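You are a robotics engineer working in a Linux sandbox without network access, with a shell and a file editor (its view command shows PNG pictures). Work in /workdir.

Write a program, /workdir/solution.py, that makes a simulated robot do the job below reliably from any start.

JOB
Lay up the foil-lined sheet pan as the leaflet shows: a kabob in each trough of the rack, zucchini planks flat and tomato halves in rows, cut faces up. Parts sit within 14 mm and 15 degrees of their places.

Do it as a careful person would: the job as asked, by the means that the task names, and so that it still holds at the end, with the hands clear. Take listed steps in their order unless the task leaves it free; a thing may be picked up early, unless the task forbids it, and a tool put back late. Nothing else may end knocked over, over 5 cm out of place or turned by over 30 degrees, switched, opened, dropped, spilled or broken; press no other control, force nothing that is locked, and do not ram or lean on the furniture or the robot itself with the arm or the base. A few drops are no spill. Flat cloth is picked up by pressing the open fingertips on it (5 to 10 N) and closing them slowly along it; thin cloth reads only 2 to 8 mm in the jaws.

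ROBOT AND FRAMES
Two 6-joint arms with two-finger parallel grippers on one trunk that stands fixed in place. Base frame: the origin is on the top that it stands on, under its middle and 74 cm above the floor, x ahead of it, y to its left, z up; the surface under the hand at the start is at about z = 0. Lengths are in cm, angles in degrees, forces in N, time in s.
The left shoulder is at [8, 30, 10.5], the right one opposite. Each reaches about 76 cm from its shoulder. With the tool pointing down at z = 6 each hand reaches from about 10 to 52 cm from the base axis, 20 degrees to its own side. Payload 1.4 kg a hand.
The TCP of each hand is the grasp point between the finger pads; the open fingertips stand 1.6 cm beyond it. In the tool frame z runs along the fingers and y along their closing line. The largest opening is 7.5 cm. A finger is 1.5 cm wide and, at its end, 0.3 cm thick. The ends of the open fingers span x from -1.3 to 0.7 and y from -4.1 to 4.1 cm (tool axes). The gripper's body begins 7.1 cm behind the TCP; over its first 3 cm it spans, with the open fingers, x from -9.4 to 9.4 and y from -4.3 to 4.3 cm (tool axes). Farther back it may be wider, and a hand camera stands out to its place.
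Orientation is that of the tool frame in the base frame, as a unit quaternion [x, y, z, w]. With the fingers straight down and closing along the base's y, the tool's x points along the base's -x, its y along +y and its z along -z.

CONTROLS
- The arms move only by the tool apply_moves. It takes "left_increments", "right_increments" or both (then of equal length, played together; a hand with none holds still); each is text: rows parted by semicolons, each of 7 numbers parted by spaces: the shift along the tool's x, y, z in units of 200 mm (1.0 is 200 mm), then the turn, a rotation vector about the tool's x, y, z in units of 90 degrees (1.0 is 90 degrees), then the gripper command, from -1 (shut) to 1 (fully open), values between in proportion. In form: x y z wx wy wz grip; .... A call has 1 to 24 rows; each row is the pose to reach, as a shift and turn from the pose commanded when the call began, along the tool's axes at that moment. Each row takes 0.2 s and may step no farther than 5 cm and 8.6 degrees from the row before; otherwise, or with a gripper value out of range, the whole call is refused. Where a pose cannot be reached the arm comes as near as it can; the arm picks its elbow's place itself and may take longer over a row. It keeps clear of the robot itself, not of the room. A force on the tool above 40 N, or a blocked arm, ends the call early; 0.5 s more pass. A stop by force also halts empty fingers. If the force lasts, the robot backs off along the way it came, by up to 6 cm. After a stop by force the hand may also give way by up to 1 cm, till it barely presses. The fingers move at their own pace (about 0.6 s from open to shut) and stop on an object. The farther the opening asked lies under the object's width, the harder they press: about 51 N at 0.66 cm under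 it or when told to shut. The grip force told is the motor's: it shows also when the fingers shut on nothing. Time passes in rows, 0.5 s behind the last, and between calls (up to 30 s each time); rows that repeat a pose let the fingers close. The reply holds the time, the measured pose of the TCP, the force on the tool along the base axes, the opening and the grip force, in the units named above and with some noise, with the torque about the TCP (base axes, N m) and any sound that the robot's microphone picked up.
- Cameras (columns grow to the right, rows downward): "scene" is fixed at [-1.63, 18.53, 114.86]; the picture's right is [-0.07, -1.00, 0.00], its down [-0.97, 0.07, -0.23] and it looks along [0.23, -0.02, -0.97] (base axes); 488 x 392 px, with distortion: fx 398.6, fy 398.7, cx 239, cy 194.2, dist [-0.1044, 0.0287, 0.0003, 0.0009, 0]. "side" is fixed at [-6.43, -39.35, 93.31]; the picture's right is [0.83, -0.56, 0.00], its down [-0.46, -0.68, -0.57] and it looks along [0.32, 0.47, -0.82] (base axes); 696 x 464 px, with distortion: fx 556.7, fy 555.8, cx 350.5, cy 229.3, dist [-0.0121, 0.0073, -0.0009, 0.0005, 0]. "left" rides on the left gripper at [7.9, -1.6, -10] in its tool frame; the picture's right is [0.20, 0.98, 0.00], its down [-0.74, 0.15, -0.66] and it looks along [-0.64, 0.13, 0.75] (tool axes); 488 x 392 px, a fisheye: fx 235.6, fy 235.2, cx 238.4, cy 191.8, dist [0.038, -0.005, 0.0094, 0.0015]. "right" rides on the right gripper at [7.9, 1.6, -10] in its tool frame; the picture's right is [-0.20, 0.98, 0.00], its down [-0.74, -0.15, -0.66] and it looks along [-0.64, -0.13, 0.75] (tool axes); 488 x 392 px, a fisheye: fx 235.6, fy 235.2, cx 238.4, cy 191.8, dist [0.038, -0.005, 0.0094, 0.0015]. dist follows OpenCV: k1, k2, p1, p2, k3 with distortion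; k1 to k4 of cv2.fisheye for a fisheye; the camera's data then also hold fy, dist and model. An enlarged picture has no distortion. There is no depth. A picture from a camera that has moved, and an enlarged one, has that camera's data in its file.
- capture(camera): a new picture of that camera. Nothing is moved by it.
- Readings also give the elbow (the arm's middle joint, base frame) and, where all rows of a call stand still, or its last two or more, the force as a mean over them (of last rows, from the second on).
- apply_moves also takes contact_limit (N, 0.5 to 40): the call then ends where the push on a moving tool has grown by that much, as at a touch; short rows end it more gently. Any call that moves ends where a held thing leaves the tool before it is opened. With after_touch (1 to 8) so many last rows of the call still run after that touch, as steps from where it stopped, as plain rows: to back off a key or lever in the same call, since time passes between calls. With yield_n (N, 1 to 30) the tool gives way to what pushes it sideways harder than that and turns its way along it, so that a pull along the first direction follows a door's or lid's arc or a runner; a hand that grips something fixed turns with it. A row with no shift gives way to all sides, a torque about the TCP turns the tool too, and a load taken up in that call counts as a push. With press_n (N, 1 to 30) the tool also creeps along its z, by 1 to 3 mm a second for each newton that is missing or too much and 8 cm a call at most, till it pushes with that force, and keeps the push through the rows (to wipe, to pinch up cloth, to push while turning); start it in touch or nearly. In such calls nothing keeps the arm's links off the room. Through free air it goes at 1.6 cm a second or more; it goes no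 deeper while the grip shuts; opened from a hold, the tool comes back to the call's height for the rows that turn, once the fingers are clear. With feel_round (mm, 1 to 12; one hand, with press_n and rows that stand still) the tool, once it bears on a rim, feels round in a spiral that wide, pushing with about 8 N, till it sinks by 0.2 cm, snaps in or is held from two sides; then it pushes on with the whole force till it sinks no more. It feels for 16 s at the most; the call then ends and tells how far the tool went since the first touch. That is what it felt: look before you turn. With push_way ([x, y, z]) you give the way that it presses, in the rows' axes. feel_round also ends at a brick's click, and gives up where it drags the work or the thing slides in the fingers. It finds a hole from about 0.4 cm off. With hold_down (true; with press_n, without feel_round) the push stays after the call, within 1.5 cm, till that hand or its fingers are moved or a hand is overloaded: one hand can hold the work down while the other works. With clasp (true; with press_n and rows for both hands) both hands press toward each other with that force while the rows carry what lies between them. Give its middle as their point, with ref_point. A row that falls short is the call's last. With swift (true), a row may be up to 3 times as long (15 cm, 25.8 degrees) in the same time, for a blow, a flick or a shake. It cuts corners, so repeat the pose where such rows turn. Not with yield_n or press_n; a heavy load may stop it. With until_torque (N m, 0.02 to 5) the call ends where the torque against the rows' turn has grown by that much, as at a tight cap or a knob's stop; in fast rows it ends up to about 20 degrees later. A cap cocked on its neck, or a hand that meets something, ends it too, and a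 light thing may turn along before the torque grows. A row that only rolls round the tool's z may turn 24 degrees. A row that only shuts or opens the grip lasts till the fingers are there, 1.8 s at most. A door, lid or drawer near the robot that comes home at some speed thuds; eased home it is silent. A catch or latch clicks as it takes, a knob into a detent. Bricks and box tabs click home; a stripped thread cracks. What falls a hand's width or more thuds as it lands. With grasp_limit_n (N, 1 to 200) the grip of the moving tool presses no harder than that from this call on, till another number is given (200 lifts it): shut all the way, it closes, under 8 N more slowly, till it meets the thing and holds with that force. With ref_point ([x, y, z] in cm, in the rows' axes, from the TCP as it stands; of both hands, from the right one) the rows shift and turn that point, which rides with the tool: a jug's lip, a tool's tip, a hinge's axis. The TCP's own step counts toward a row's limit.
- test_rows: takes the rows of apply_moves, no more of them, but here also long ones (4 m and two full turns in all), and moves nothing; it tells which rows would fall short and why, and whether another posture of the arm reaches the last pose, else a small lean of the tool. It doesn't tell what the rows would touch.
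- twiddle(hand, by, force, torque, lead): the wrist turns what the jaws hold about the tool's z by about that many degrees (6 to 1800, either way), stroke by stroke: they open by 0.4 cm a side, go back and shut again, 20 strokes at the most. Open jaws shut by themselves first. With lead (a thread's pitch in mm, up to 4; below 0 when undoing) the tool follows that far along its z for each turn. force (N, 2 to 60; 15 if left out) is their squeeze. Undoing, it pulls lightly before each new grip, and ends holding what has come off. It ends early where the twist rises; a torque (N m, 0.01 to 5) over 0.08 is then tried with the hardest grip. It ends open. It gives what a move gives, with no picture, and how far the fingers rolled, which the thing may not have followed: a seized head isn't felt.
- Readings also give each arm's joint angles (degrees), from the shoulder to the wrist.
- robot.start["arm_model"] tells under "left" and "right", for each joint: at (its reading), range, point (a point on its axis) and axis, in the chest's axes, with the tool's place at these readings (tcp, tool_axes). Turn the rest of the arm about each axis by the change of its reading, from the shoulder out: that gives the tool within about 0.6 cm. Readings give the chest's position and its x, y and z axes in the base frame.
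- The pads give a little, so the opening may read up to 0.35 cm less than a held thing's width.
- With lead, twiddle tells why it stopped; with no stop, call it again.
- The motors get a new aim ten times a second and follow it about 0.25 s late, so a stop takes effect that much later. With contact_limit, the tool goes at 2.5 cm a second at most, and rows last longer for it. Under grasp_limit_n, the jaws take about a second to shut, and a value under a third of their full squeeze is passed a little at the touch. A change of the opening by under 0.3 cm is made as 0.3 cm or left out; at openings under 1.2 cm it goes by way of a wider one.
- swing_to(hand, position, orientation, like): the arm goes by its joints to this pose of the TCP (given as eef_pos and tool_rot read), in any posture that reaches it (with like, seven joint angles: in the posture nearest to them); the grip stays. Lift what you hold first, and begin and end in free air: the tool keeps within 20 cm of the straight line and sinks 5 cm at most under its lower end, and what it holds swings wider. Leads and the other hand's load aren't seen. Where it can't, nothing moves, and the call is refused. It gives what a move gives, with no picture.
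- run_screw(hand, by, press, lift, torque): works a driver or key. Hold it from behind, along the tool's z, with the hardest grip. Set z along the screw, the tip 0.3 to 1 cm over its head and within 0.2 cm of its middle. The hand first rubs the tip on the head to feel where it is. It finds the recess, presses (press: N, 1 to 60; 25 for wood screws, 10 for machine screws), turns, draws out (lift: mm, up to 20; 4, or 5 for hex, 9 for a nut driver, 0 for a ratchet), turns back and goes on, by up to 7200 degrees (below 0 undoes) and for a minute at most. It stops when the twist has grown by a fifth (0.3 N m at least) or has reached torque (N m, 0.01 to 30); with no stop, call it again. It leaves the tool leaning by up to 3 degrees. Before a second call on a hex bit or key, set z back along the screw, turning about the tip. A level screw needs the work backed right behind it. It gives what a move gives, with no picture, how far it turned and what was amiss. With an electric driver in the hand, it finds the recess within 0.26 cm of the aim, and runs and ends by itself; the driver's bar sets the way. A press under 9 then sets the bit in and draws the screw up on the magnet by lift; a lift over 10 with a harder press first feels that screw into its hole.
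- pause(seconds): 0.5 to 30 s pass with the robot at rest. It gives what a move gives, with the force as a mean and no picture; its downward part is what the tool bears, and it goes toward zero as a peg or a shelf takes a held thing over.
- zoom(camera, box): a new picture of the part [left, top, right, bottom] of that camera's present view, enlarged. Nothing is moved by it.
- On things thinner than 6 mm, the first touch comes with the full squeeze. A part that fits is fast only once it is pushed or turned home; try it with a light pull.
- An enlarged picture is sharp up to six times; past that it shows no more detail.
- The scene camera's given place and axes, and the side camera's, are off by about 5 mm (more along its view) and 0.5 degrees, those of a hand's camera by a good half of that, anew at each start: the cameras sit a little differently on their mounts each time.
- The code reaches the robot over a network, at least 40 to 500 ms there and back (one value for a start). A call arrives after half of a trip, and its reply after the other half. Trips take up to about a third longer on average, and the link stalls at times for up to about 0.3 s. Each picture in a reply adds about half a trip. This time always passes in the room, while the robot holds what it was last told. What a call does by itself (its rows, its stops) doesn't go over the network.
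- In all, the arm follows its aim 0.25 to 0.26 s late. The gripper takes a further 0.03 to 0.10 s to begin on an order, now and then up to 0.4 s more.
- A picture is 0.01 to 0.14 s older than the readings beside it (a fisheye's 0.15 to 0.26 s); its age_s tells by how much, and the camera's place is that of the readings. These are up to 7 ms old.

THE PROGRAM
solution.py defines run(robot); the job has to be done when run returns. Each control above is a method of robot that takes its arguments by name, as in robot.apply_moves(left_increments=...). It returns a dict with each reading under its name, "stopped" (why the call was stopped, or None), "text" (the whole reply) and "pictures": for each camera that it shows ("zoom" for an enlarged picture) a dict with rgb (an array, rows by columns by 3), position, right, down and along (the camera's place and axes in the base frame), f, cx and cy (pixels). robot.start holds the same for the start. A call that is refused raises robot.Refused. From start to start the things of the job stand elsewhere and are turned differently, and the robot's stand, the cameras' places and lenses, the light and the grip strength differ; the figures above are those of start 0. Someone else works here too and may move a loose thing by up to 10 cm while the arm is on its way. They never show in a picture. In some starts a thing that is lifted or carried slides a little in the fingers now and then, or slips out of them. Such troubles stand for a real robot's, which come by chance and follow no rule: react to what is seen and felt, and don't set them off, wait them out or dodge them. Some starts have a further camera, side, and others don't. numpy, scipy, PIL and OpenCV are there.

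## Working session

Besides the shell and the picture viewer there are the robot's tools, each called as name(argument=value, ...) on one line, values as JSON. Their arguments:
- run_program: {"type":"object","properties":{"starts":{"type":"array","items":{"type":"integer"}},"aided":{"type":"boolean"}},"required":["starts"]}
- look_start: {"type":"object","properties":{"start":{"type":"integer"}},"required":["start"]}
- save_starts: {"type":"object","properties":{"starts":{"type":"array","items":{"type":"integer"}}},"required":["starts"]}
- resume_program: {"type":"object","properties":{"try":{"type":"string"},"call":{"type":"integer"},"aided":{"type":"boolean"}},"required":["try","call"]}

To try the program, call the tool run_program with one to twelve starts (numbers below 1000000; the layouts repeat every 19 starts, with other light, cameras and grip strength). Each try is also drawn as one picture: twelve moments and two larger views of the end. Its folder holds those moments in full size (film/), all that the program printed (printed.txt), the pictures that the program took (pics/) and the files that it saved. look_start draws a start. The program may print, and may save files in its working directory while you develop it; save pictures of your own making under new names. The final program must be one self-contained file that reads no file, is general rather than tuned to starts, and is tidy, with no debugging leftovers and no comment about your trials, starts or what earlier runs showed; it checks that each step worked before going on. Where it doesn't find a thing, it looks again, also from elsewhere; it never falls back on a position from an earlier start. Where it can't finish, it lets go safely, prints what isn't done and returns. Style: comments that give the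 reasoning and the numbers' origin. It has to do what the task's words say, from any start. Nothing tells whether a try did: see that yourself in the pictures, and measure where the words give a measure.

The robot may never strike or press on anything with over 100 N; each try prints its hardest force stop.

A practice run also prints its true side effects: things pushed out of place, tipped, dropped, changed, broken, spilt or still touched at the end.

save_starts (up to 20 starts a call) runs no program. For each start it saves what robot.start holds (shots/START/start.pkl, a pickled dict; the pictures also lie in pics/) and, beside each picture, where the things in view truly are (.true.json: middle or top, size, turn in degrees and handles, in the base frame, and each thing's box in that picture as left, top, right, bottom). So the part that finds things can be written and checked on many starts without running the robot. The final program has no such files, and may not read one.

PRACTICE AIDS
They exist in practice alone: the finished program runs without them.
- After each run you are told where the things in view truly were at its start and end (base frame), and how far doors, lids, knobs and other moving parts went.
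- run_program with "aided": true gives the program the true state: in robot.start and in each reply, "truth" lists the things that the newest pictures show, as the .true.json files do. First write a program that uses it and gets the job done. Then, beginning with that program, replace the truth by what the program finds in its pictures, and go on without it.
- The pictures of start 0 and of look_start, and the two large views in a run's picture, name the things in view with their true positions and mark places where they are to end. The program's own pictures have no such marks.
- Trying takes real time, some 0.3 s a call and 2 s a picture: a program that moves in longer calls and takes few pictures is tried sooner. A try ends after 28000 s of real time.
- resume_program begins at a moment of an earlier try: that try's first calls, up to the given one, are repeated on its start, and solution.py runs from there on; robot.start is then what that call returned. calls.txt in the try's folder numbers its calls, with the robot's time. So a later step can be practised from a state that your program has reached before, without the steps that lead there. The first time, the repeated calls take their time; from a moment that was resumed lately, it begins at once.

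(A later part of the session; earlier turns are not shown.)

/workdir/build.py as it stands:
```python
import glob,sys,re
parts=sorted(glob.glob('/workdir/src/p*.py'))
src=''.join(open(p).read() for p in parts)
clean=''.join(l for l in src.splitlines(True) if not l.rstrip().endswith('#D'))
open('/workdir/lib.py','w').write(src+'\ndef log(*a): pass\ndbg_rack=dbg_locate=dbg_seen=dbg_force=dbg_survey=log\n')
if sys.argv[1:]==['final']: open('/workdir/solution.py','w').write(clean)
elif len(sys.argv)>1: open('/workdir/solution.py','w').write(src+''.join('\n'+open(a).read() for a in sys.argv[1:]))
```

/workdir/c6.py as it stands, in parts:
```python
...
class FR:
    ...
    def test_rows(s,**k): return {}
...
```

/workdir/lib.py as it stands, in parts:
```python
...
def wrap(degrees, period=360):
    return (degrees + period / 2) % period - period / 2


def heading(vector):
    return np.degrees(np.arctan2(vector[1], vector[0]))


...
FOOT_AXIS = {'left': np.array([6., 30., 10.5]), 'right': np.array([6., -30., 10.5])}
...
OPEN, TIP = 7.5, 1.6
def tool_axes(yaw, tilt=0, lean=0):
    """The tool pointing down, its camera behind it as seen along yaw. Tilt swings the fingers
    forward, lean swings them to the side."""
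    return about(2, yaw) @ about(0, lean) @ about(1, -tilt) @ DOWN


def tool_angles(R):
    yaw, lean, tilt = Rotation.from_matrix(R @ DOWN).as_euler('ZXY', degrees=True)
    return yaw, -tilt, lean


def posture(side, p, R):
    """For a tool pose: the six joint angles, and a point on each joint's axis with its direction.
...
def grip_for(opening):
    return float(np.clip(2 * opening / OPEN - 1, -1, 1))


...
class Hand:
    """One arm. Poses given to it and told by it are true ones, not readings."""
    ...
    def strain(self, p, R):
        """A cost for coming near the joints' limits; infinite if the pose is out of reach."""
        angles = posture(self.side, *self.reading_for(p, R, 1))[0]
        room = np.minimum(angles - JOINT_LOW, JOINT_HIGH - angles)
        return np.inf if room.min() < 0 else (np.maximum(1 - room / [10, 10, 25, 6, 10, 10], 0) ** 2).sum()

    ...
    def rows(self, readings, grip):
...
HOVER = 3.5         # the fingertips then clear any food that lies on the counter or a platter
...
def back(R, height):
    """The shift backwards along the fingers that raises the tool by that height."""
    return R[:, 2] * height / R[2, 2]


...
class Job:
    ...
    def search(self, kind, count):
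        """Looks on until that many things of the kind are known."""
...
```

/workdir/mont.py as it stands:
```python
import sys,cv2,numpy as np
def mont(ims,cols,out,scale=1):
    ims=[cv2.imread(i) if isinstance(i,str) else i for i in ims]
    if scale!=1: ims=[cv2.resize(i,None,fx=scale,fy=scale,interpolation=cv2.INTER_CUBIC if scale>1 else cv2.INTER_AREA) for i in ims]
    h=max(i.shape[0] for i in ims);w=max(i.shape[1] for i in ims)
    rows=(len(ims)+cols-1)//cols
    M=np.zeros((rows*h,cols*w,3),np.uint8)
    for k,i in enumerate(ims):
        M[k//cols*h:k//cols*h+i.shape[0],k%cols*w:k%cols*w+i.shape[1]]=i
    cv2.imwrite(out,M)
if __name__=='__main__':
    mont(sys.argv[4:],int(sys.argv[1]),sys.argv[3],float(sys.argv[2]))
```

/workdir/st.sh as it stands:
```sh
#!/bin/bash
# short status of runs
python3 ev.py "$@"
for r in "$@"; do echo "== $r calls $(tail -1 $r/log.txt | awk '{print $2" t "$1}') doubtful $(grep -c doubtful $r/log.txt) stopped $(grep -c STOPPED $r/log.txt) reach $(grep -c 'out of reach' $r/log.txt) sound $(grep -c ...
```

```bash
cd /workdir; ./st.sh runs/036_* | cut -c1-200 | uniq; grep -n "MOVE tomato" -A16 runs/036_start17/log.txt | cut -c1-220 | head -90
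```

```text
036_start12 r1 0.40 (+0.3 +0.3) 0° k4 0.48 (+0.3 +0.3) 0° p4 0.58 (+0.2 -0.1) 1° t3 0.35 (-0.0 +0.1) 0° | moves 14 search 0 tilted [23, 1, 1, 5]
036_start13 r1 0.42 (+0.3 -0.3) 0° k4 0.43 (+0.2 -0.3) 0° p4 0.46 (+0.1 -0.2) 1° t3 0.53 (+0.2 -0.1) 0° | moves 13 search 0 tilted [1, 7, 7, 7]
036_start15 r1 0.22 (-0.1 -0.2) 0° k4 0.34 (-0.1 -0.2) 0° p4 0.29 (+0.1 +0.0) 2° t3 0.37 (+0.1 +0.1) 0° | moves 12 search 0 tilted [5, 4, 7]
036_start16 r1 0.10 (-0.0 -0.1) 0° k4 0.27 (-0.1 -0.2) 1° p4 0.67 (+0.2 -0.2) 1° t3 0.40 (+0.3 -0.1) 0° | moves 13 search 0 tilted [3, 7, 7]
036_start17 r1 0.71 (+0.7 +0.1) 1° k4 0.89 (+0.8 +0.0) 1° p4 0.67 (+0.4 -0.0) 1° t3 22.65 (-7.3 -1.3) 0° | moves 59 search 0 tilted [1, 3, 4]
036_start18 r1 0.10 (+0.1 +0.0) 0° k4 0.18 (+0.1 -0.0) 0° p4 0.51 (+0.2 -0.1) 1° t3 0.42 (-0.0 +0.0) 0° | moves 12 search 0 tilted [2, 1, 6]
== runs/036_start12 calls 478 t 768 doubtful 0 stopped 0 reach 1 sound 0
The tomato needs another try: it slipped out of the fingers.
== runs/036_start13 calls 444 t 741 doubtful 0 stopped 1 reach 0 sound 0
The tomato needs another try: the force on the tool changed by as much as was asked.
== runs/036_start15 calls 419 t 792 doubtful 0 stopped 3 reach 0 sound 0
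== runs/036_start16 calls 465 t 885 doubtful 0 stopped 0 reach 0 sound 0
== runs/036_start17 calls 1761 t 3165 doubtful 226 stopped 4 reach 167 sound 0
The plank needs another try: the held thing left the tool.
The tomato needs another try: the arm cannot get there.
== runs/036_start18 calls 427 t 651 doubtful 0 stopped 1 reach 0 sound 0
178: 726 387 MOVE tomato [ 53.09 -33.08   1.15] 0.01 -> [ 33.75 -16.96   1.55] right [10.   0.   0.   0.   1.2] lean 0.0 skew 0 6.6 0.11 0.11
179- 744 391   locate right m [-0.01  0.13  0.28 -0.02 -0.3   0.07] score 12.86 sd 0.23
180- 744 391   seen tomato [ 53.02 -33.05   1.22] m [-0.08  0.03  0.07 -0.18 -0.48  0.18] support 0.87
181- 748 393   at [-0.04 -0.19 -0.  ] F [-2.0, 0.1, -0.3]
182- 752 396   at [ 0.13  0.04 -0.08] F [0.2, 1.0, -0.2]
183- 759 401   STOPPED stopped in row 1 (right hand): the held thing left the tool; the commanded pose is now the measured one h: 4.03 | right_gripper_force: 4.2 | right_joint angles: [-1.6, 51.9, 0.0, 51.4, 69.4, 89.8, 
184- 759 401 shut 4.03 4.2
185- 762 403   seen tomato [0.36 0.01 1.56] m [-0.12  0.    0.04 -0.11  0.57  0.06] support 0.7
186- 767 405   seen tomato [ 0.39 -0.02  1.56] m [ 0.04 -0.02 -0.    0.65 -0.89 -0.08] support 0.61
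187- 767 405   locate right m [ 0.21 -0.06 -0.02 -0.13 -0.07  0.11] score 56.18 sd 0.19
188- 767 405   pan support [0.35 0.32]
189- 773 408   at [-0.1  -0.    0.11] F [0.1, -0.5, 0.5]
190- 776 410   at [ 0.11 -0.01 -0.  ] F [-1.1, -1.3, -0.5]
191- 777 411 opened 4.74
192- 787 422 rack [29.35  3.87  1.7 ] 84.86 match 2.36 truth [([29.1, 5.6, 1.7], -95.0)]
193- 787 422 survey kab(22.1 4.5 83) kab(36.5 3.3 83) kab(26.9 4.1 83) kab(31.8 3.8 82) lea(45.5 -0.7 3) pan(28.2 -4.7 -4) pla(20.9 -7.6 86) pla(35.5 -9.0 86) pla(25.6 -8.1 87) pla(30.4 -8.6 87) pla(27.5 27.2 90) pla(29.
194- 787 423   TEXT right hand would fall short: row 11 (row 11: the arm would meet the robot's body; short by 2.1 cm and 0.0 degrees; another posture of the arm reaches the last pose)
--
196: 787 424 MOVE tomato [ 40.68 -48.92   1.26] -0.27 -> [ 27.27 -16.43   1.55] right [0.  0.  0.  0.  1.2] lean 0.0 skew 0 6.6 0.0 0.0
197- 810 428   locate right m [ 0.06 -0.05 -0.07 -0.02 -0.14 -0.6 ] score 27.44 sd 0.2
198- 810 428   seen tomato [ 40.68 -48.96   1.24] m [ 0.   -0.03 -0.01 -0.83 -0.31 -0.03] support 0.87
199- 814 430   at [ 0.01 -0.03  0.06] F [-1.0, 0.2, 0.5]
200- 816 432   at [-0.04 -0.02 -0.07] F [-0.7, -0.2, 0.5]
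201- 821 435 shut 4.55 2.4
202- 823 437   seen tomato [ 0.05 -0.01  1.45] m [-0.07 -0.02  0.11 -0.04  4.73 -0.03] support 0.85
203- 832 440   seen tomato [-0.03 -0.01  1.46] m [-0.06  0.01  0.    1.22 -2.23  0.05] support 0.44
204- 832 440   locate right m [ 0.11  0.05 -0.04 -0.05  0.17  0.4 ] score 105.54 sd 0.19
205- 832 440   pan support [0.49 0.33]
206- 835 442   at [ 0.01 -0.01  0.07] F [-0.3, -0.5, 0.6]
207- 837 443   at [0.01 0.09 0.03] F [-0.9, -1.0, 0.5]
208- 838 444 opened 5.25
209- 847 454 rack [29.38  3.87  1.7 ] 84.81 match 2.32 truth [([29.1, 5.6, 1.7], -95.0)]
210- 847 454 survey kab(22.2 4.5 83) kab(36.5 3.3 83) kab(26.9 4.1 83) kab(31.8 3.8 82) lea(45.5 -0.7 3) pan(28.2 -4.7 -4) pla(20.9 -7.6 86) pla(35.5 -9.0 87) pla(25.6 -8.1 87) pla(30.4 -8.6 87) pla(27.5 27.2 90) pla(29.
211- 847 455   TEXT right hand would fall short: row 11 (row 11: the arm would meet the robot's body; short by 2.1 cm and 0.0 degrees; another posture of the arm reaches the last pose)
212- 847 455   doubtful [ -2.1  -17.88   1.15] [10.   0.   0.   0.   1.2]
--
221: 847 459 MOVE tomato [ -2.1  -17.88   1.15] 0.04 -> [ 20.79 -15.91   1.55] right [10.   0.   0.   0.   1.2] lean 0.0 skew 0 6.6 0.12 0.11
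222- 873 463   locate right m [ 0.16 -0.16  0.15 -0.15  0.41  0.13] score 16.24 sd 0.21
223- 873 463   seen tomato [ -2.1  -17.89   1.2 ] m [-0.01 -0.01  0.05  0.05 -0.33 -0.02] support 0.89
224- 876 465   TEXT right hand out of reach, approached as far as the arm can: row 2 (row 2: the arm would meet the robot's body; short by 0.9 cm and 0.0 degrees)
225- 877 466   TEXT right hand out of reach, approached as far as the arm can: row 1 (row 1: the arm would meet the robot's body; short by 0.8 cm and 0.0 degrees)
226- 878 467   TEXT right hand out of reach, approached as far as the arm can: row 1 (row 1: the arm would meet the robot's body; short by 0.9 cm and 0.0 degrees)
227- 882 470 opened 7.29
228- 894 482 rack [29.52  3.8   1.94] 87.22 match 2.37 truth [([29.1, 5.6, 1.7], -95.0)]
229- 894 482 survey kab(22.1 4.5 83) kab(36.4 3.2 83) kab(26.8 4.1 83) kab(31.7 3.8 82) lea(45.5 -0.7 3) pan(28.2 -4.7 -4) pla(20.9 -7.6 86) pla(35.5 -9.0 86) pla(25.7 -8.1 87) pla(30.4 -8.6 88) pla(27.5 27.2 90) pla(29.
230- 894 483   TEXT right hand would fall short: row 10, 11, 12, 13 (row 10: the arm would meet the robot's body; short by 4.6 cm and 111.0 degrees; another posture of the arm reaches the last pose)
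231- 894 483   doubtful [ -2.1  -17.81   1.15] [18.   0.   0.   0.   1.2]
232- 894 484   TEXT right hand would fall short: row 11 (row 11: the arm would meet the robot's body; short by 2.2 cm and 0.0 degrees; another posture of the arm reaches the last pose)
233- 894 484   doubtful [ -2.1  -17.81   1.15] [10.   0.   0.   0.   1.2]
234- 894 485   TEXT right hand would fall short: row 10, 11, 12, 13 (row 10: the arm would meet the robot's body; short by 4.6 cm and 85.0 degrees; another posture of the arm reaches the last pose)
235- 894 485   doubtful [ -2.1  -17.81   1.15] [25.   0.   0.   0.   1.2]
236- 894 486   TEXT right hand would fall short: row 10, 11, 12, 13, 14, 15, 16, 17, 18, 19 (row 10: the arm would meet the robot's body; short by 3.7 cm and 86.0 degrees; another posture of the arm reaches the last pose
237- 894 486   doubtful [ -2.1  -17.81   1.15] [18.   0.   0.   0.   0.9]
--
240: 894 487 MOVE tomato [ -2.1  -17.81   1.15] 0.05 -> [ 20.8  -15.92   1.55] right [18.   0.   0.   0.   1.2] lean -0.0 skew 0 6.6 0.36 0.36
241- 927 492   locate right m [ 0.33 -0.22  0.05 -0.21 -0.15  0.07] score 11.88 sd 0.21
242- 927 492   seen tomato [ -1.94 -17.77   1.23] m [ 0.16  0.04  0.08 -0.23  0.62 -0.03] support 0.88
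243- 930 494   TEXT right hand out of reach, approached as far as the arm can: row 1 (row 1: the arm would meet the robot's body; short by 1.1 cm and 0.0 degrees)
244- 931 495   TEXT right hand out of reach, approached as far as the arm can: row 1 (row 1: the arm would meet the robot's body; short by 0.9 cm and 0.0 degrees)
245- 932 496   TEXT right hand out of reach, approached as far as the arm can: row 1 (row 1: the arm would meet the robot's body; short by 0.3 cm and 0.0 degrees)
246- 936 499 opened 7.29
247- 955 512 rack [29.35  3.85  1.7 ] 84.92 match 2.34 truth [([29.1, 5.6, 1.7], -95.0)]
248- 955 512 survey kab(22.1 4.5 83) kab(36.5 3.3 84) kab(26.9 4.1 83) kab(31.8 3.8 82) lea(45.5 -0.7 3) pan(28.2 -4.7 -4) pla(20.9 -7.6 86) pla(35.5 -9.0 86) pla(25.6 -8.1 87) pla(30.4 -8.6 88) pla(27.5 27.2 90) pla(29.
249- 955 513   TEXT right hand would fall short: row 10, 11 (row 10: the arm would meet the robot's body; short by 2.7 cm and 6.0 degrees; another posture of the arm reaches the last pose)
250- 955 513   doubtful [ -2.11 -17.83   1.15] [18.   0.   0.   0.   1.2]
251- 955 514   TEXT right hand would fall short: row 11 (row 11: the arm would meet the robot's body; short by 2.3 cm and 0.0 degrees; another posture of the arm reaches the last pose)
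252- 955 514   doubtful [ -2.11 -17.83   1.15] [10.   0.   0.   0.   1.2]
253- 955 515   TEXT right hand would fall short: row 10, 11, 12, 13, 14, 15, 16, 17, 18, 19 (row 10: the arm would meet the robot's body; short by 4.0 cm and 70.0 degrees; another posture of the arm reaches the last pose
254- 955 515   doubtful [ -2.11 -17.83   1.15] [25.   0.   0.   0.   1.2]
255- 955 516   TEXT right hand would fall short: row 11 (row 11: the arm would meet the robot's body; short by 2.1 cm and 0.0 degrees; another posture of the arm reaches the last pose)
256- 955 516   doubtful [ -2.11 -17.83   1.15] [18.   0.   0.   0.   0.9]
--
259: 955 517 MOVE tomato [ -2.11 -17.83   1.15] 0.06 -> [ 20.79 -15.91   1.55] right [18.   0.   0.   0.   1.2] lean 0.0 skew 0 6.6 0.36 0.36
260- 982 521   locate right m [ 0.1  -0.18  0.09 -0.01  0.51  0.21] score 6.54 sd 0.2
261- 982 521   seen tomato [ -2.14 -17.85   1.22] m [-0.03 -0.03  0.07  0.28 -0.61  0.06] support 0.87
262- 985 523   TEXT right hand out of reach, approached as far as the arm can: row 2 (row 2: the arm would meet the robot's body; short by 0.5 cm and 0.0 degrees)
263- 986 524   TEXT right hand out of reach, approached as far as the arm can: row 1 (row 1: the arm would meet the robot's body; short by 0.6 cm and 0.0 degrees)
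264- 987 525   TEXT right hand out of reach, approached as far as the arm can: row 1 (row 1: the arm would meet the robot's body; short by 0.5 cm and 0.0 degrees)
265- 987 525   at [-0.16 -0.05  0.57] F [0.5, -0.6, 0.6]
266- 988 526   TEXT right hand out of reach, approached as far as the arm can: row 1 (row 1: the arm would meet the robot's body; short by 0.4 cm and 0.0 degrees)
267- 989 527   TEXT right hand out of reach, approached as far as the arm can: row 1 (row 1: the arm would meet the robot's body; short by 0.5 cm and 0.0 degrees)
268- 990 528   TEXT right hand out of reach, approached as far as the arm can: row 1 (row 1: the arm would meet the robot's body; short by 0.4 cm and 0.0 degrees)
269- 994 531 opened 7.29
270-1006 543 rack [29.41  3.84  1.7 ] 84.5 match 2.33 truth [([29.1, 5.6, 1.7], -95.0)]
271-1006 543 survey kab(22.1 4.5 83) kab(36.5 3.3 84) kab(26.9 4.1 83) kab(31.8 3.8 82) lea(45.5 -0.7 3) pan(28.2 -4.7 -4) pla(20.9 -7.6 86) pla(35.5 -8.9 87) pla(25.6 -8.1 87) pla(30.4 -8.6 88) pla(27.5 27.2 90) pla(29.
272-1006 544   TEXT right hand would fall short: row 10, 11, 12, 13 (row 10: the arm would meet the robot's body; short by 4.5 cm and 85.0 degrees; another posture of the arm reaches the last pose)
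273-1006 544   doubtful [ -2.11 -17.81   1.15] [10.   0.   0.   0.   1.2]
274-1006 545   TEXT right hand would fall short: row 10, 11, 12, 13 (row 10: the arm would meet the robot's body; short by 3.2 cm and 61.0 degrees; another posture of the arm reaches the last pose)
275-1006 545   doubtful [ -2.11 -17.81   1.15] [10.   0.   0.   0.   0.9]
--
```

View /workdir/runs/036_start17/film.png

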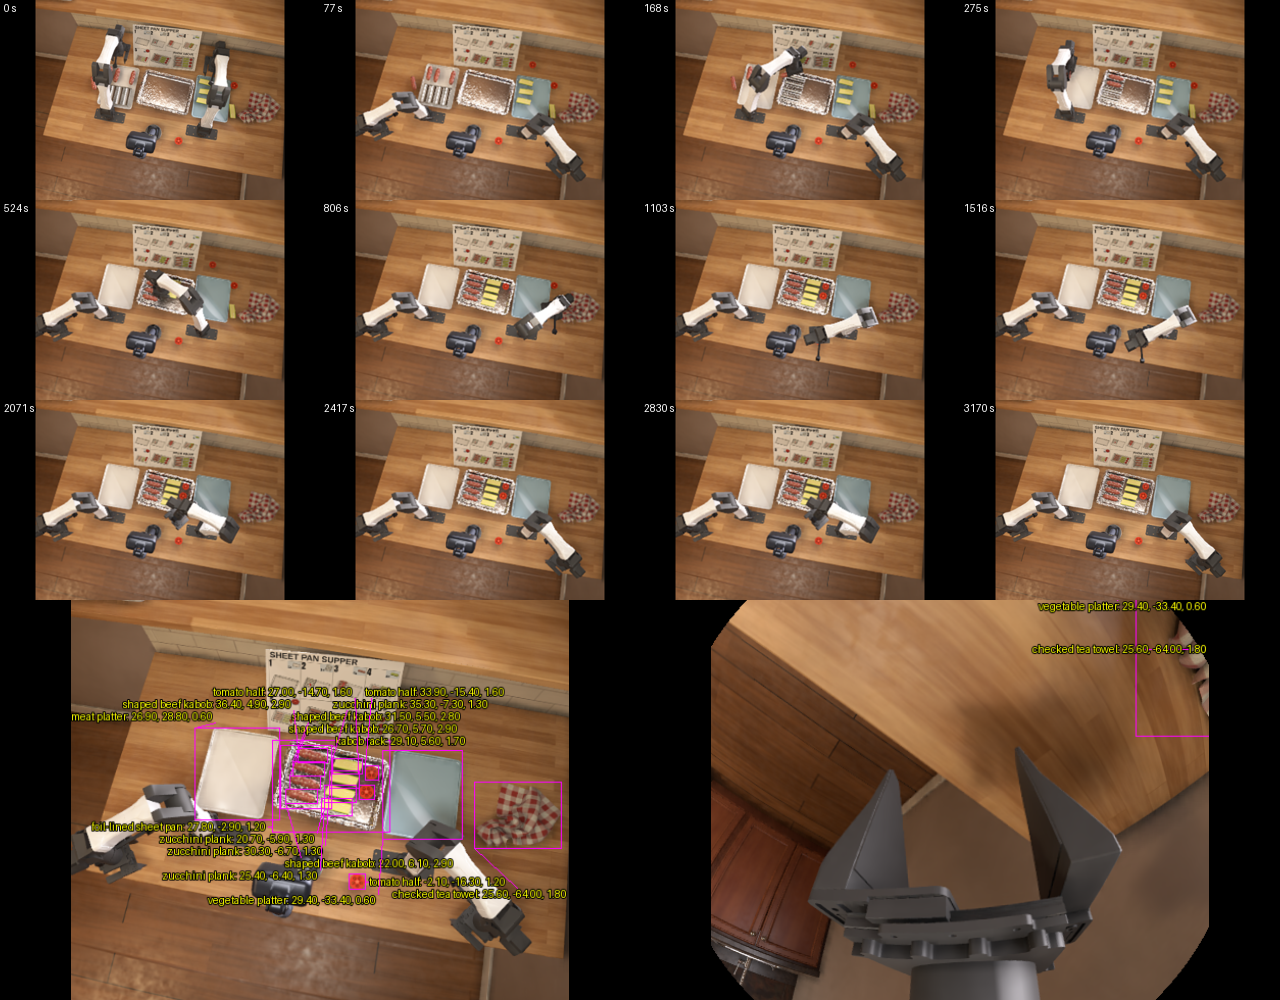

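```bash
cd /workdir && sed -n 395,404p runs/036_start17/calls.txt | cut -c1-330; grep -n "STOPPED" runs/03[56]_*/log.txt | cut -c1-230; grep -h "shut 4" runs/03[456]_*/log.txt | awk '{printf "%s/%s ", $4,$5}'; echo; ls runs/036_start17 | grep -v jpg; cat g8.py
```

```text
395 751.3 s apply_moves
396 752.5 s apply_moves
397 753.8 s apply_moves
398 755.4 s apply_moves
399 757.1 s apply_moves
400 758.8 s apply_moves
401 759.9 s apply_moves
402 762.1 s apply_moves
403 762.5 s capture
404 767.9 s apply_moves
runs/035_start11/log.txt:183: 705 392   STOPPED stopped in row 1 (right hand): the held thing left the tool; the commanded pose is now the measured one idth: 4.54 | right_gripper_force: 3.4 | right_joint angles: [2.8, 47.9, 0.0, 5
runs/035_start4/log.txt:80: 333 183   STOPPED stopped in row 9 (left hand): the held thing left the tool; the commanded pose is now the measured one idth: 7.5 | right_gripper_force: 0.0 | right_joint angles: [-125.2, -2.8, 0.0, 10
runs/035_start4/log.txt:200: 801 448   STOPPED stopped in row 1 (right hand): the held thing left the tool; the commanded pose is now the measured one dth: 4.52 | right_gripper_force: 3.5 | right_joint angles: [-22.3, 43.2, 0.0, 6
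runs/036_start13/log.txt:152: 551 327   STOPPED stopped in row 3 (left hand): the force on the tool changed by as much as was asked; the commanded pose now lies on the row's line, as far along as the tool got -126.4, -6.0, 0.0, 10
runs/036_start15/log.txt:24: 118  56   STOPPED stopped in row 3 (left hand): the force on the tool changed by as much as was asked; the commanded pose now lies on the row's line, as far along as the tool got 28.1, 1.2, 0.0, 103.6,
runs/036_start15/log.txt:154: 654 334   STOPPED stopped in row 1 (right hand): the held thing left the tool; the commanded pose is now the measured one  4.54 | right_gripper_force: 3.8 | right_joint angles: [-12.4, 30.2, 0.0, 88.5
runs/036_start15/log.txt:185: 764 399   STOPPED stopped in row 1 (right hand): the held thing left the tool; the commanded pose is now the measured one h: 4.51 | right_gripper_force: 2.6 | right_joint angles: [-10.3, 46.5, 0.0, 61
runs/036_start17/log.txt:139: 573 295   STOPPED stopped in row 4 (right hand): the held thing left the tool; the commanded pose is now the measured one th: 3.03 | right_gripper_force: 0.2 | right_joint angles: [-47.2, 3.2, 0.0, 11
runs/036_start17/log.txt:149: 617 320   STOPPED stopped in row 3 (right hand): the held thing left the tool; the commanded pose is now the measured one h: 2.96 | right_gripper_force: 0.0 | right_joint angles: [-47.8, 1.6, 0.0, 120
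runs/036_start17/log.txt:159: 660 344   STOPPED stopped in row 3 (right hand): the held thing left the tool; the commanded pose is now the measured one th: 2.96 | right_gripper_force: 0.1 | right_joint angles: [-47.5, 1.8, 0.0, 12
runs/036_start17/log.txt:183: 759 401   STOPPED stopped in row 1 (right hand): the held thing left the tool; the commanded pose is now the measured one h: 4.03 | right_gripper_force: 4.2 | right_joint angles: [-1.6, 51.9, 0.0, 51.
runs/036_start18/log.txt:153: 520 338   STOPPED stopped in row 1 (right hand): the held thing left the tool; the commanded pose is now the measured one th: 4.52 | right_gripper_force: 2.3 | right_joint angles: [27.3, 11.2, 0.0, 11
4.52/3.2 4.56/2.6 4.52/2.6 4.56/3.0 4.56/2.4 4.51/2.5 4.52/2.3 4.55/2.5 4.55/2.0 4.54/3.4 4.54/3.4 4.51/2.8 4.55/2.2 4.55/3.3 4.51/3.8 4.55/2.2 4.45/4.5 4.27/8.5 4.54/3.0 4.56/2.9 4.54/3.4 4.54/3.1 4.55/3.0 4.52/3.5 4.55/3.4 4.55/3.0 4.55/2.6 4.56/2.1 4.52/3.9 4.56/2.2 4.54/3.2 4.5/2.9 4.85/1.7 4.54/2.9 4.53/2.8 4.32/6.4 4.54/1.6 4.54/3.8 4.56/3.1 4.51/2.6 4.54/2.2 4.53/2.3 4.55/2.4 4.54/2.3 4.03/4.2 4.55/2.4 4.52/2.3 4.56/2.9 4.52/1.6 
calls.txt
film
film.png
log.txt
pics
printed.txt
racks.pkl
rec.pkl
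solution.py
truth.pkl
import random,collections
def run(robot):
    out=open('log.txt','w');random.seed(1)
    def j(w,rows=1,dy=0,**k):
        return robot.apply_moves(right_increments='; '.join(['0 %.5f 0 0 0 0 %.5f'%(dy/20,2*w/7.5-1)]*rows),**k)
    def W(r): return r['right_grip_width']
    def F(r): return r['right_gripper_force']
    def s(r): return '%d'%round(100*W(r))+('/%.0f'%F(r) if F(r)>.7 else '')+('!' if r['stopped'] else '')
    def differ(a,b): return b['stopped'] or abs(F(a)-F(b))>1.5 or abs(W(a)-W(b))>.045
    dent=0;y=0;res=[];j(6.6,grasp_limit_n=200)
    for rep in range(N):
        j(7.5);y2=random.uniform(-.2,.2);j(6.6,dy=y2-y);y=y2
        t=[]
        for w in (5.1,4.78):
            a=j(w-dent);t.append(s(a))
        for i in range(2):
            if F(a)>2: break
            w=W(a)+dent-.21;a=j(w-dent);t.append(s(a))
        t=','.join(t)
        for i in range(3):
            b=a;a=robot.pause(seconds=1) if i!=1 else j(w-dent,4)
            if differ(b,a): t+='>%d:'%i+s(a)
        res.append(t)
        if (F(a)<.6 and W(a)<4.6-dent) or W(a)<4.25-dent:
            dent+=.47;res.append('DENT%d'%rep)
            if dent>1: break
    print(collections.Counter(res).most_common(),file=out);print(*res,file=out)
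    j(7.5)
```

```bash
cd /workdir && python3 - <<'EOF'
import pickle
st=pickle.load(open('shots/17/start.pkl','rb'))
print(st.keys())
print(st['text'][:1500])
print(st['arm_model']['right'])
EOF
grep "MOVE tomato" runs/036_start17/log.txt | awk '{print $2,$15,$16,$17,$18,$19,$20,$21,$22,$23,$24,$25}' | head -50 | tr '\n' ';' | cut -c1-2500
```

```text
dict_keys(['stopped', 'text', 'time_s', 'left_eef_pos', 'left_tool_rot', 'left_wrist_force', 'left_torque', 'left_grip_width', 'left_gripper_force', 'left_joint angles', 'left_elbow', 'right_eef_pos', 'right_tool_rot', 'right_wrist_force', 'right_torque', 'right_grip_width', 'right_gripper_force', 'right_joint angles', 'right_elbow', 'chest position', 'chest axes', 'pictures', 'arm_model'])
time_s: 0.0
left_eef_pos: [39.9, 29.77, 12.19]
left_tool_rot: [-0.003, 1.0, -0.002, 0.002]
left_wrist_force: [-0.5, -0.8, 0.6]
left_torque: [-0.02, 0.0, 0.01]
left_grip_width: 7.51
left_gripper_force: 0.0
left_joint angles: [0.2, 24.6, 0.0, 75.2, 79.8, 89.8, 0.5]
left_elbow: [18.99, 29.89, 34.51]
right_eef_pos: [39.73, -29.75, 13.15]
right_tool_rot: [0.002, 1.0, 0.002, -0.001]
right_wrist_force: [-0.4, 0.3, -0.9]
right_torque: [0.0, -0.02, 0.0]
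right_grip_width: 7.51
right_gripper_force: 0.1
right_joint angles: [0.2, 24.8, 0.0, 72.8, 82.5, 89.8, 0.5]
right_elbow: [19.1, -29.9, 34.51]
chest position: [-0.0, -0.02, 10.51]
chest axes: [[1.0, 0.0, 0.0], [0.0, 1.0, 0.0], [0.0, 0.0, 1.0]]
{'at': [0.24, 24.84, 0.0, 72.78, 82.49, 89.75, 0.45], 'range': [[-148.0, 173.0], [-88.0, 118.0], [0.0, 0.0], [2.0, 175.0], [-88.0, 88.0], [2.0, 178.0], [-118.0, 118.0]], 'point': [[6.0, -30.0, -4.09], [8.0, -29.99, 0.0], [8.0, -29.99, 0.0], [19.09, -29.94, 23.96], [44.17, -29.84, 26.66], [48.1, -29.83, 19.26], [44.15, -29.83, 15.73]], 'axis': [[0.0, 0.0, 1.0], [-0.0041, 1.0, 0.0], [0.0, 0.0, 0.0], [-0.0041, 1.0, 0.0], [-0.0041, 1.0, 0.0], [-1.0, -0.0041, 0.0017], [-0.0018, 0.0043, -1.0]], 'slides': [False, False, False, False, False, False, False], 'tcp': [39.73, -29.75, 2.64], 'tool_axes': [[-1.0, 0.0037, 0.0018], [0.0037, 1.0, 0.0043], [-0.0018, 0.0043, -1.0]]}
387 right [10. 0. 0. 0. 1.2] lean 0.0 skew 0 6.6;424 right [0. 0. 0. 0. 1.2] lean 0.0 skew 0 6.6;459 right [10. 0. 0. 0. 1.2] lean 0.0 skew 0 6.6;487 right [18. 0. 0. 0. 1.2] lean -0.0 skew 0 6.6;517 right [18. 0. 0. 0. 1.2] lean 0.0 skew 0 6.6;548 right [10. 0. 0. 0. 1.2] lean 0.0 skew 0 6.6;578 right [10. 0. 0. 0. 1.2] lean 0.0 skew 0 6.6;607 right [25. 0. 0. 0. 1.2] lean 0.0 skew 0 6.6;636 right [18. 0. 0. 0. 1.2] lean 0.0 skew 0 6.6;665 right [10. 0. 0. 0. 1.2] lean 0.0 skew 0 6.6;693 right [25. 0. 0. 0. 1.2] lean 0.0 skew 0 6.6;722 right [18. 0. 0. 0. 1.2] lean 0.0 skew 0 6.6;753 right [10. 0. 0. 0. 1.2] lean 0.0 skew 0 6.6;781 right [25. 0. 0. 0. 1.2] lean 0.0 skew 0 6.6;810 right [18. 0. 0. 0. 1.2] lean 0.0 skew 0 6.6;841 right [10. 0. 0. 0. 1.2] lean 0.0 skew 0 6.6;869 right [25. 0. 0. 0. 1.2] lean 0.0 skew 0 6.6;898 right [18. 0. 0. 0. 1.2] lean 0.0 skew 0 6.6;926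 right [10. 0. 0. 0. 1.2] lean 0.0 skew 0 6.6;954 right [25. 0. 0. 0. 1.2] lean 0.0 skew 0 6.6;983 right [18. 0. 0. 0. 1.2] lean 0.0 skew 0 6.6;1011 right [10. 0. 0. 0. 1.2] lean 0.0 skew 0 6.6;1040 right [25. 0. 0. 0. 1.2] lean 0.0 skew 0 6.6;1069 right [18. 0. 0. 0. 1.2] lean 0.0 skew 0 6.6;1100 right [10. 0. 0. 0. 1.2] lean 0.0 skew 0 6.6;1128 right [25. 0. 0. 0. 1.2] lean 0.0 skew 0 6.6;1157 right [18. 0. 0. 0. 1.2] lean 0.0 skew 0 6.6;1185 right [10. 0. 0. 0. 1.2] lean 0.0 skew 0 6.6;1213 right [25. 0. 0. 0. 1.2] lean 0.0 skew 0 6.6;1242 right [18. 0. 0. 0. 1.2] lean 0.0 skew 0 6.6;1273 right [10. 0. 0. 0. 1.2] lean 0.0 skew 0 6.6;1301 right [25. 0. 0. 0. 1.2] lean 0.0 skew 0 6.6;1330 right [18. 0. 0. 0. 1.2] lean 0.0 skew 0 6.6;1358 right [10. 0. 0. 0. 1.2] lean 0.0 skew 0 6.6;1386 right [25. 0. 0. 0. 1.2] lean 0.0 skew 0 6.6;1415 right [18. 0. 0. 0. 1.2] lean 0.0 skew 0 6.6;1444 right [10. 0. 0. 0. 1.2] lean 0.0 skew 0 6.6;1472 right [25. 0. 0. 0. 1.2] lean 0.0 skew 0 6.6;1501 right [18. 0. 0. 0. 1.2] lean 0.0 skew 0 6.6;1532 right [10. 0. 0. 0. 1.2] lean 0.0 skew 0 6.6;1560 right [25. 0. 0. 0. 1.2] lean 0.0 skew 0 6.6;1589 right [18. 0. 0. 0. 1.2] lean 0.0 skew 0 6.6;1620 right [10. 0. 0. 0. 1.2] lean 0.0 skew 0 6.6;1648 right [25. 0. 0. 0. 1.2] lean 0.0 skew 0 6.6;1677 right [18. 0. 0. 0. 1.2] lean 0.0 skew 0 6.6;1709 right [10. 0. 0. 0. 1.2] lean 0.0 skew 0 6.6;1737 right [25. 0. 0. 0. 1.2] lean 0.0 skew 0 6.6;
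```

```bash
cd /workdir && sed -n 128,176p runs/036_start17/log.txt | grep -v "survey\|rack \[" | cut -c1-200; sed -n 146,156p runs/036_start13/log.txt | cut -c1-330; grep -n "shut 4.27\|shut 4.32\|shut 4.85" runs/03[456]_*/log.txt; cat p1.py | head -30; cat dev.py | head -40
```

```text
 527 271   at [-0.09 -0.05  0.17] F [1.8, 0.5, -0.2]
 529 272   at [0.08 0.01 0.07] F [-0.2, -0.6, 0.1]
 530 273 opened 4.22
 543 285 MOVE plank [ 23.31 -49.56   0.9 ] 11.71 -> [20.55 -7.72  1.3 ] right [10.   7.   0.   0.   0.5] lean 7.0 skew -18 6.67 2.59 1.47
 561 288   locate right m [-0.15  0.09  0.02  0.54  0.71 -0.43] score 34.75 sd 0.23
 561 288   seen plank [ 23.23 -49.39   1.07] m [-0.09  0.17  0.17 -0.31 -0.86 -1.61] support 0.7
 566 291   at [ 0.04  0.   -0.13] F [0.0, 0.0, 0.1]
 568 292   at [ 0.02 -0.04  0.  ] F [-0.4, -0.1, 0.4]
 572 294 shut 3.51 3.6
 573 295   STOPPED stopped in row 4 (right hand): the held thing left the tool; the commanded pose is now the measured one th: 3.03 | right_gripper_force: 0.2 | right_joint angles: [-47.2, 3.2, 0.0, 1
 577 298 opened 3.74
 586 309 MOVE plank [ 23.71 -49.55   0.9 ] 171.66 -> [20.55 -7.72  1.3 ] right [10.   7.   0.   0.   0.5] lean 7.0 skew -18 6.67 2.64 1.47
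 604 312   locate right m [-0.23  0.11  0.17 -0.14  0.49 -0.49] score 31.82 sd 0.21
 604 312   seen plank [ 23.61 -49.4    1.03] m [-0.09  0.16  0.13 -0.2  -0.55  2.63] support 0.7
 610 316   at [0.03 0.01 0.03] F [0.5, -0.4, 0.9]
 612 317   at [0.01 0.04 0.02] F [0.6, -0.1, 0.3]
 616 319 shut 3.74 3.9
 617 320   STOPPED stopped in row 3 (right hand): the held thing left the tool; the commanded pose is now the measured one h: 2.96 | right_gripper_force: 0.0 | right_joint angles: [-47.8, 1.6, 0.0, 12
 622 323 opened 3.66
 630 334 MOVE plank [ 24.04 -49.6    0.9 ] 171.32 -> [20.55 -7.71  1.3 ] right [10.   7.   0.   0.   0.5] lean 7.0 skew -18 6.67 2.75 1.47
 648 337   locate right m [-0.08  0.13  0.18 -0.13  0.43 -0.53] score 34.18 sd 0.2
 648 337   seen plank [ 23.94 -49.49   1.04] m [-0.1   0.11  0.14 -0.41 -0.42 -1.13] support 0.74
 651 339   at [0.02 0.07 0.12] F [0.1, -0.1, 0.6]
 654 341   at [0.09 0.04 0.01] F [-1.2, 0.7, -0.5]
 658 343 shut 3.7 3.7
 660 344   STOPPED stopped in row 3 (right hand): the held thing left the tool; the commanded pose is now the measured one th: 2.96 | right_gripper_force: 0.1 | right_joint angles: [-47.5, 1.8, 0.0, 1
 664 347 opened 3.66
 672 358 MOVE plank [ 24.18 -49.57   1.14] 160.14 -> [20.56 -7.71  1.3 ] right [0.   7.   0.   0.   0.75] lean 7.0 skew 0 5.7 1.43 0.98
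 685 361   locate right m [ 0.13  0.02  0.02  0.26  0.59 -0.1 ] score 27.97 sd 0.19
 685 361   seen plank [ 24.15 -49.44   1.38] m [-0.04  0.13  0.24 -1.53  0.57  5.37] support 0.66
 689 363   at [-0.03 -0.02 -0.03] F [-0.5, 0.5, 1.4]
 690 364   at [-0.08 -0.   -0.04] F [0.6, 0.0, -0.4]
 694 366 shut 3.55 3.5
 696 368   seen plank [0.13 0.11 1.68] m [-0.03  0.12  0.13  1.14  2.87  1.5 ] support 0.82
 707 371   seen plank [0.11 0.14 1.7 ] m [-0.03  0.03  0.02  0.63 -0.17 -0.5 ] support 0.46
 707 371   locate right m [-0.06  0.01  0.12 -0.23 -0.26  0.36] score 61.03 sd 0.19
 707 371   pan support [0.52 0.35]
 711 373   at [-0.06  0.12  0.07] F [0.0, 0.2, 0.0]
 712 374   at [0.06 0.02 0.08] F [0.4, 0.8, 2.6]
 713 375 opened 4.25
 526 318 rack [38.46 24.94  1.7 ] 91.36 match 2.31 truth [([38.2, 26.0, 1.7], 92.0)]
 526 318 survey kab(45.5 25.2 90) kab(41.0 25.1 89) kab(36.0 25.0 90) kab(31.2 24.9 91) lea(56.8 18.2 -2) pan(38.6 16.7 1) pla(31.4 12.9 92) pla(46.0 13.0 91) pla(36.1 13.0 93) pla(41.0 13.1 95 q0.56) pla(39.4 48.7 89) pla(67.9 24.5 -1) rac(38.5 24.9 91) tom(16.4 -0.1 0) tom(27.7 -15.6 0) tom(58.1 -13.7 0)
 526 319 MOVE tomato [ 27.71 -15.59   1.15] 0.07 -> [45.41  5.08  1.55] left [-10.    0.    0.    0.    1.2] lean 0.0 skew 0 6.6 0.11 0.11
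 547 324   locate left m [-0.08 -0.07 -0.07 -0.44 -0.09 -0.2 ] score 30.79 sd 0.22
 547 324   seen tomato [ 27.71 -15.56   1.23] m [ 0.    0.03  0.08  0.19 -0.15 -0.06] support 0.58
 550 326   at [ 0.03 -0.09  0.09] F [-0.1, 0.5, 1.2]
 551 327   STOPPED stopped in row 3 (left hand): the force on the tool changed by as much as was asked; the commanded pose now lies on the row's line, as far along as the tool got -126.4, -6.0, 0.0, 109.6, 78.1, 91.3, -3.6] | right_elbow: [6.51, -29.4, 36.8] | left joints allow a turn about the tool's z of: [40.0, -10.0] | chest
 555 330 opened 7.27
 571 343 rack [38.47 24.93  1.7 ] 91.42 match 2.27 truth [([38.2, 26.0, 1.7], 92.0)]
 571 343 survey kab(45.5 25.2 91) kab(40.9 25.1 89) kab(36.0 25.0 90) kab(31.2 24.9 91) lea(56.8 18.2 -2) pan(38.6 16.7 1) pla(31.4 12.9 92) pla(46.0 13.0 91) pla(36.1 13.0 93) pla(41.0 13.1 95 q0.54) pla(39.4 48.7 89) pla(67.9 24.5 -1) rac(38.5 24.9 91) tom(16.4 -0.1 0) tom(27.6 -15.5 0) tom(58.1 -13.7 0)
 571 344 MOVE tomato [16.43 -0.09  1.15] -0.02 -> [45.42  5.08  1.55] left [0.  0.  0.  0.  1.2] lean 0.0 skew 0 6.6 0.0 0.11
runs/035_start10/log.txt:183: 623 391 shut 4.27 8.5
runs/036_start12/log.txt:199: 704 431 shut 4.85 1.7
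runs/036_start13/log.txt:176: 652 388 shut 4.32 6.4
from dev import *
def groups(run):
    zs=sorted((int(os.path.basename(f).split('_')[0]),f) for f in glob.glob(f'{run}/pics/*_zoom.png'))
    G=[]
    for n,f in zs:
        if G and n-G[-1][-1][0]<=2: G[-1].append((n,f))
        else: G.append([(n,f)])
    return [[f for _,f in g] for g in G if len(g)>=6]
def surveys(run):
    rec=pickle.load(open(f'{run}/rec.pkl','rb'));T=pickle.load(open(f'{run}/truth.pkl','rb'))
    for g,r in zip(groups(run),rec):
        truth=[]
        for n in range(r[0]-7,r[0]+1):
            for t in T.get(n,[]):
                if not any(s['name']==t['name'] and norm(np.array(s['centre'])-t['centre'])<.5 for s in truth): truth.append(t)
        yield g,[Thing(*t) for t in r[1]],true_things(truth)
def rgbmosaic(views,ch,z):
    for v in views:
        for i,c in enumerate('bgr'): v.maps[c]=v.rgb[...,2-i].astype(np.float32)
    m=ch.mosaic(views,'bgr',z)[0];return np.dstack([m[c] for c in 'bgr']).astype(np.uint8)
if __name__=='__main__':
  ims=[]
  for run in sorted(glob.glob('runs/011*')+glob.glob('runs/020*')):
    S=list(surveys(run));g,found,truth=S[min(len(S)-1,12)]
    views=[load_view(f) for f in g[:6]];pan=[t for t in truth if t.kind=='pan'][0]
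    ch=Chart(.09,pan.p[:2]-(16,22),pan.p[:2]+(16,22));im=rgbmosaic(views,ch,2.2)
    ims.append(im[::-1,::-1])
  mont(ims,3,'v/m.png')
import pickle,glob,os,time
import lib
from lib import *
from mont import mont
np.set_printoptions(suppress=True,linewidth=170,precision=2)
def kind_of(n):
    for k in('tomato','plank','rack','kabob','platter','pan','leaflet','towel'):
        if k in n: return k
def true_things(T):
    out=[]
    for t in T:
        k=kind_of(t['name'])
        if k in(None,'towel'): continue
        R=about(2,t['yaw']);p=np.array(t['centre'],float)
        if k=='leaflet': R=about(2,t['yaw']+90);p=p-9*R[:,0];p[2]=0
        out.append(Thing(k,p,R))
    return out
def draw(view,things,im=None,col=(255,0,255)):
    im=view.rgb[...,::-1].copy() if im is None else im
    for t in things:
        for u in view.project(t.outline(view.P)[0]):
            if abs(u).max()<3000: cv2.circle(im,(int(u[0]*8),int(u[1]*8)),5,col,-1,cv2.LINE_AA,3)
    return im
import json
def load_view(path):
    d=json.load(open(path[:-4]+'.json'));d['rgb']=cv2.imread(path)[...,::-1].copy();return View(d)
```

```bash
cd /workdir && ls runs/036_start17/*_seen.jpg | sed -n 19,28p; ls runs/036_start13/*seen.jpg | grep 32; python3 mont.py 3 0.9 v/m.png runs/036_start17/288_seen.jpg runs/036_start17/312_seen.jpg runs/036_start17/361_seen.jpg runs/036_start13/324_seen.jpg runs/036_start13/324_loc.jpg runs/036_start17/463_loc.jpg; grep "survey" runs/036_start13/log.txt | awk '{print $2}' | tr '\n' ' '; grep "survey" runs/036_start13/log.txt | cut -c1-420 | sed -n '1p;10,12p'
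```

```text
runs/036_start17/1277_seen.jpg
runs/036_start17/1306_seen.jpg
runs/036_start17/1334_seen.jpg
runs/036_start17/135_seen.jpg
runs/036_start17/1362_seen.jpg
runs/036_start17/1391_seen.jpg
runs/036_start17/1419_seen.jpg
runs/036_start17/142_seen.jpg
runs/036_start17/1448_seen.jpg
runs/036_start17/145_seen.jpg
runs/036_start13/232_seen.jpg
runs/036_start13/324_seen.jpg
10 38 67 100 132 162 194 226 256 285 318 343 375 411 444   11  10 survey kab(47.5 55.2 147) kab(48.8 40.9 172) kab(37.2 68.7 153) kab(61.9 50.9 44) lea(56.8 18.2 -2) pan(38.6 16.6 1) pla(36.5 -9.6 87) pla(47.4 -20.3 -1) pla(49.8 -9.6 85) pla(18.1 10.3 89) pla(40.1 48.7 89) pla(67.9 24.5 -1) rac(25.3 46.5 24) tom(27.7 -15.6 0) tom(16.5 -0.1 0) tom(58.1 -13.7 0)
 473 285 survey kab(45.5 25.2 91) kab(41.0 25.1 89) kab(36.0 25.0 90) kab(31.2 24.9 91) lea(56.8 18.2 -2) pan(38.6 16.7 1) pla(47.4 -20.3 -1) pla(46.0 13.0 91) pla(36.2 13.0 93) pla(41.0 13.1 95 q0.52) pla(39.4 48.7 89) pla(67.9 24.5 -1) rac(38.6 24.9 92) tom(16.4 -0.1 0) tom(27.7 -15.6 0) tom(58.1 -13.7 0)
 526 318 survey kab(45.5 25.2 90) kab(41.0 25.1 89) kab(36.0 25.0 90) kab(31.2 24.9 91) lea(56.8 18.2 -2) pan(38.6 16.7 1) pla(31.4 12.9 92) pla(46.0 13.0 91) pla(36.1 13.0 93) pla(41.0 13.1 95 q0.56) pla(39.4 48.7 89) pla(67.9 24.5 -1) rac(38.5 24.9 91) tom(16.4 -0.1 0) tom(27.7 -15.6 0) tom(58.1 -13.7 0)
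 571 343 survey kab(45.5 25.2 91) kab(40.9 25.1 89) kab(36.0 25.0 90) kab(31.2 24.9 91) lea(56.8 18.2 -2) pan(38.6 16.7 1) pla(31.4 12.9 92) pla(46.0 13.0 91) pla(36.1 13.0 93) pla(41.0 13.1 95 q0.54) pla(39.4 48.7 89) pla(67.9 24.5 -1) rac(38.5 24.9 91) tom(16.4 -0.1 0) tom(27.6 -15.5 0) tom(58.1 -13.7 0)
```

View /workdir/v/m.png

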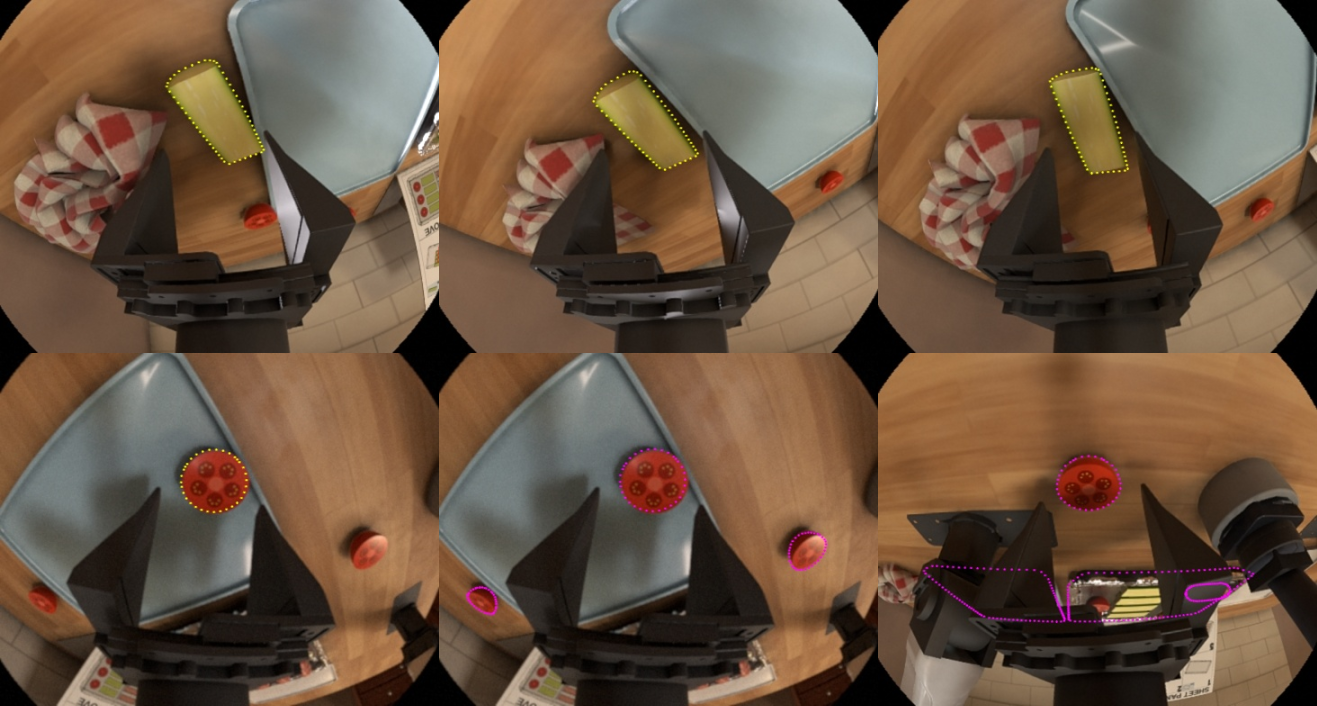

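```bash
cd /workdir && cat > k1.py <<'EOF'
import re,pickle
def run(robot):
    out=open('log.txt','w');np.set_printoptions(suppress=True,precision=1,linewidth=200)
    h=Hand(robot,'right');foot=FOOT_AXIS['right']
    c=h.p-back(h.R,HOVER)+(TIP-1.2)*h.R[:,2]
    print('now',h.p,np.array(tool_angles(h.R)),'centre',c,posture('right',h.p,h.R)[0],file=out)
    y0=tool_angles(h.R)[0];az=heading(c-foot);res=[]
    for tilt in (-30,-20,-10,0,10,18,25):
        line=[]
        for rel in range(-120,121,12):
            R=tool_axes(az+rel,tilt);p=c-(TIP-1.2)*R[:,2]
            if h.strain(p,R)==np.inf: line.append('  .');continue
            ys=np.linspace(wrap(y0-az),rel,8)
            poses=[(c+[0,0,12],tool_axes(az+y,tilt*k/7)) for k,y in enumerate(ys)]+[(p+back(R,4),R),(p,R)]
            r=robot.test_rows(**h.rows(poses,grip_for(6.6)))
            t=r['text'];m=re.search(r'short: row ([\d, ]+)\(row (\d+): (.*?); short by ([\d.]+) cm',t)
            bad=m and '10' in m.group(1).replace(' ','').split(',')
            line.append('  0' if not bad else '%3d'%(10*float(m.group(4))) if m.group(2)=='10' else '  X')
            res.append((tilt,rel,t))
        print('%4d'%tilt,*line,file=out,flush=True)
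    pickle.dump(res,open('res.pkl','wb'))
EOF
python3 build.py k1.py
```

```text
(no output)
```

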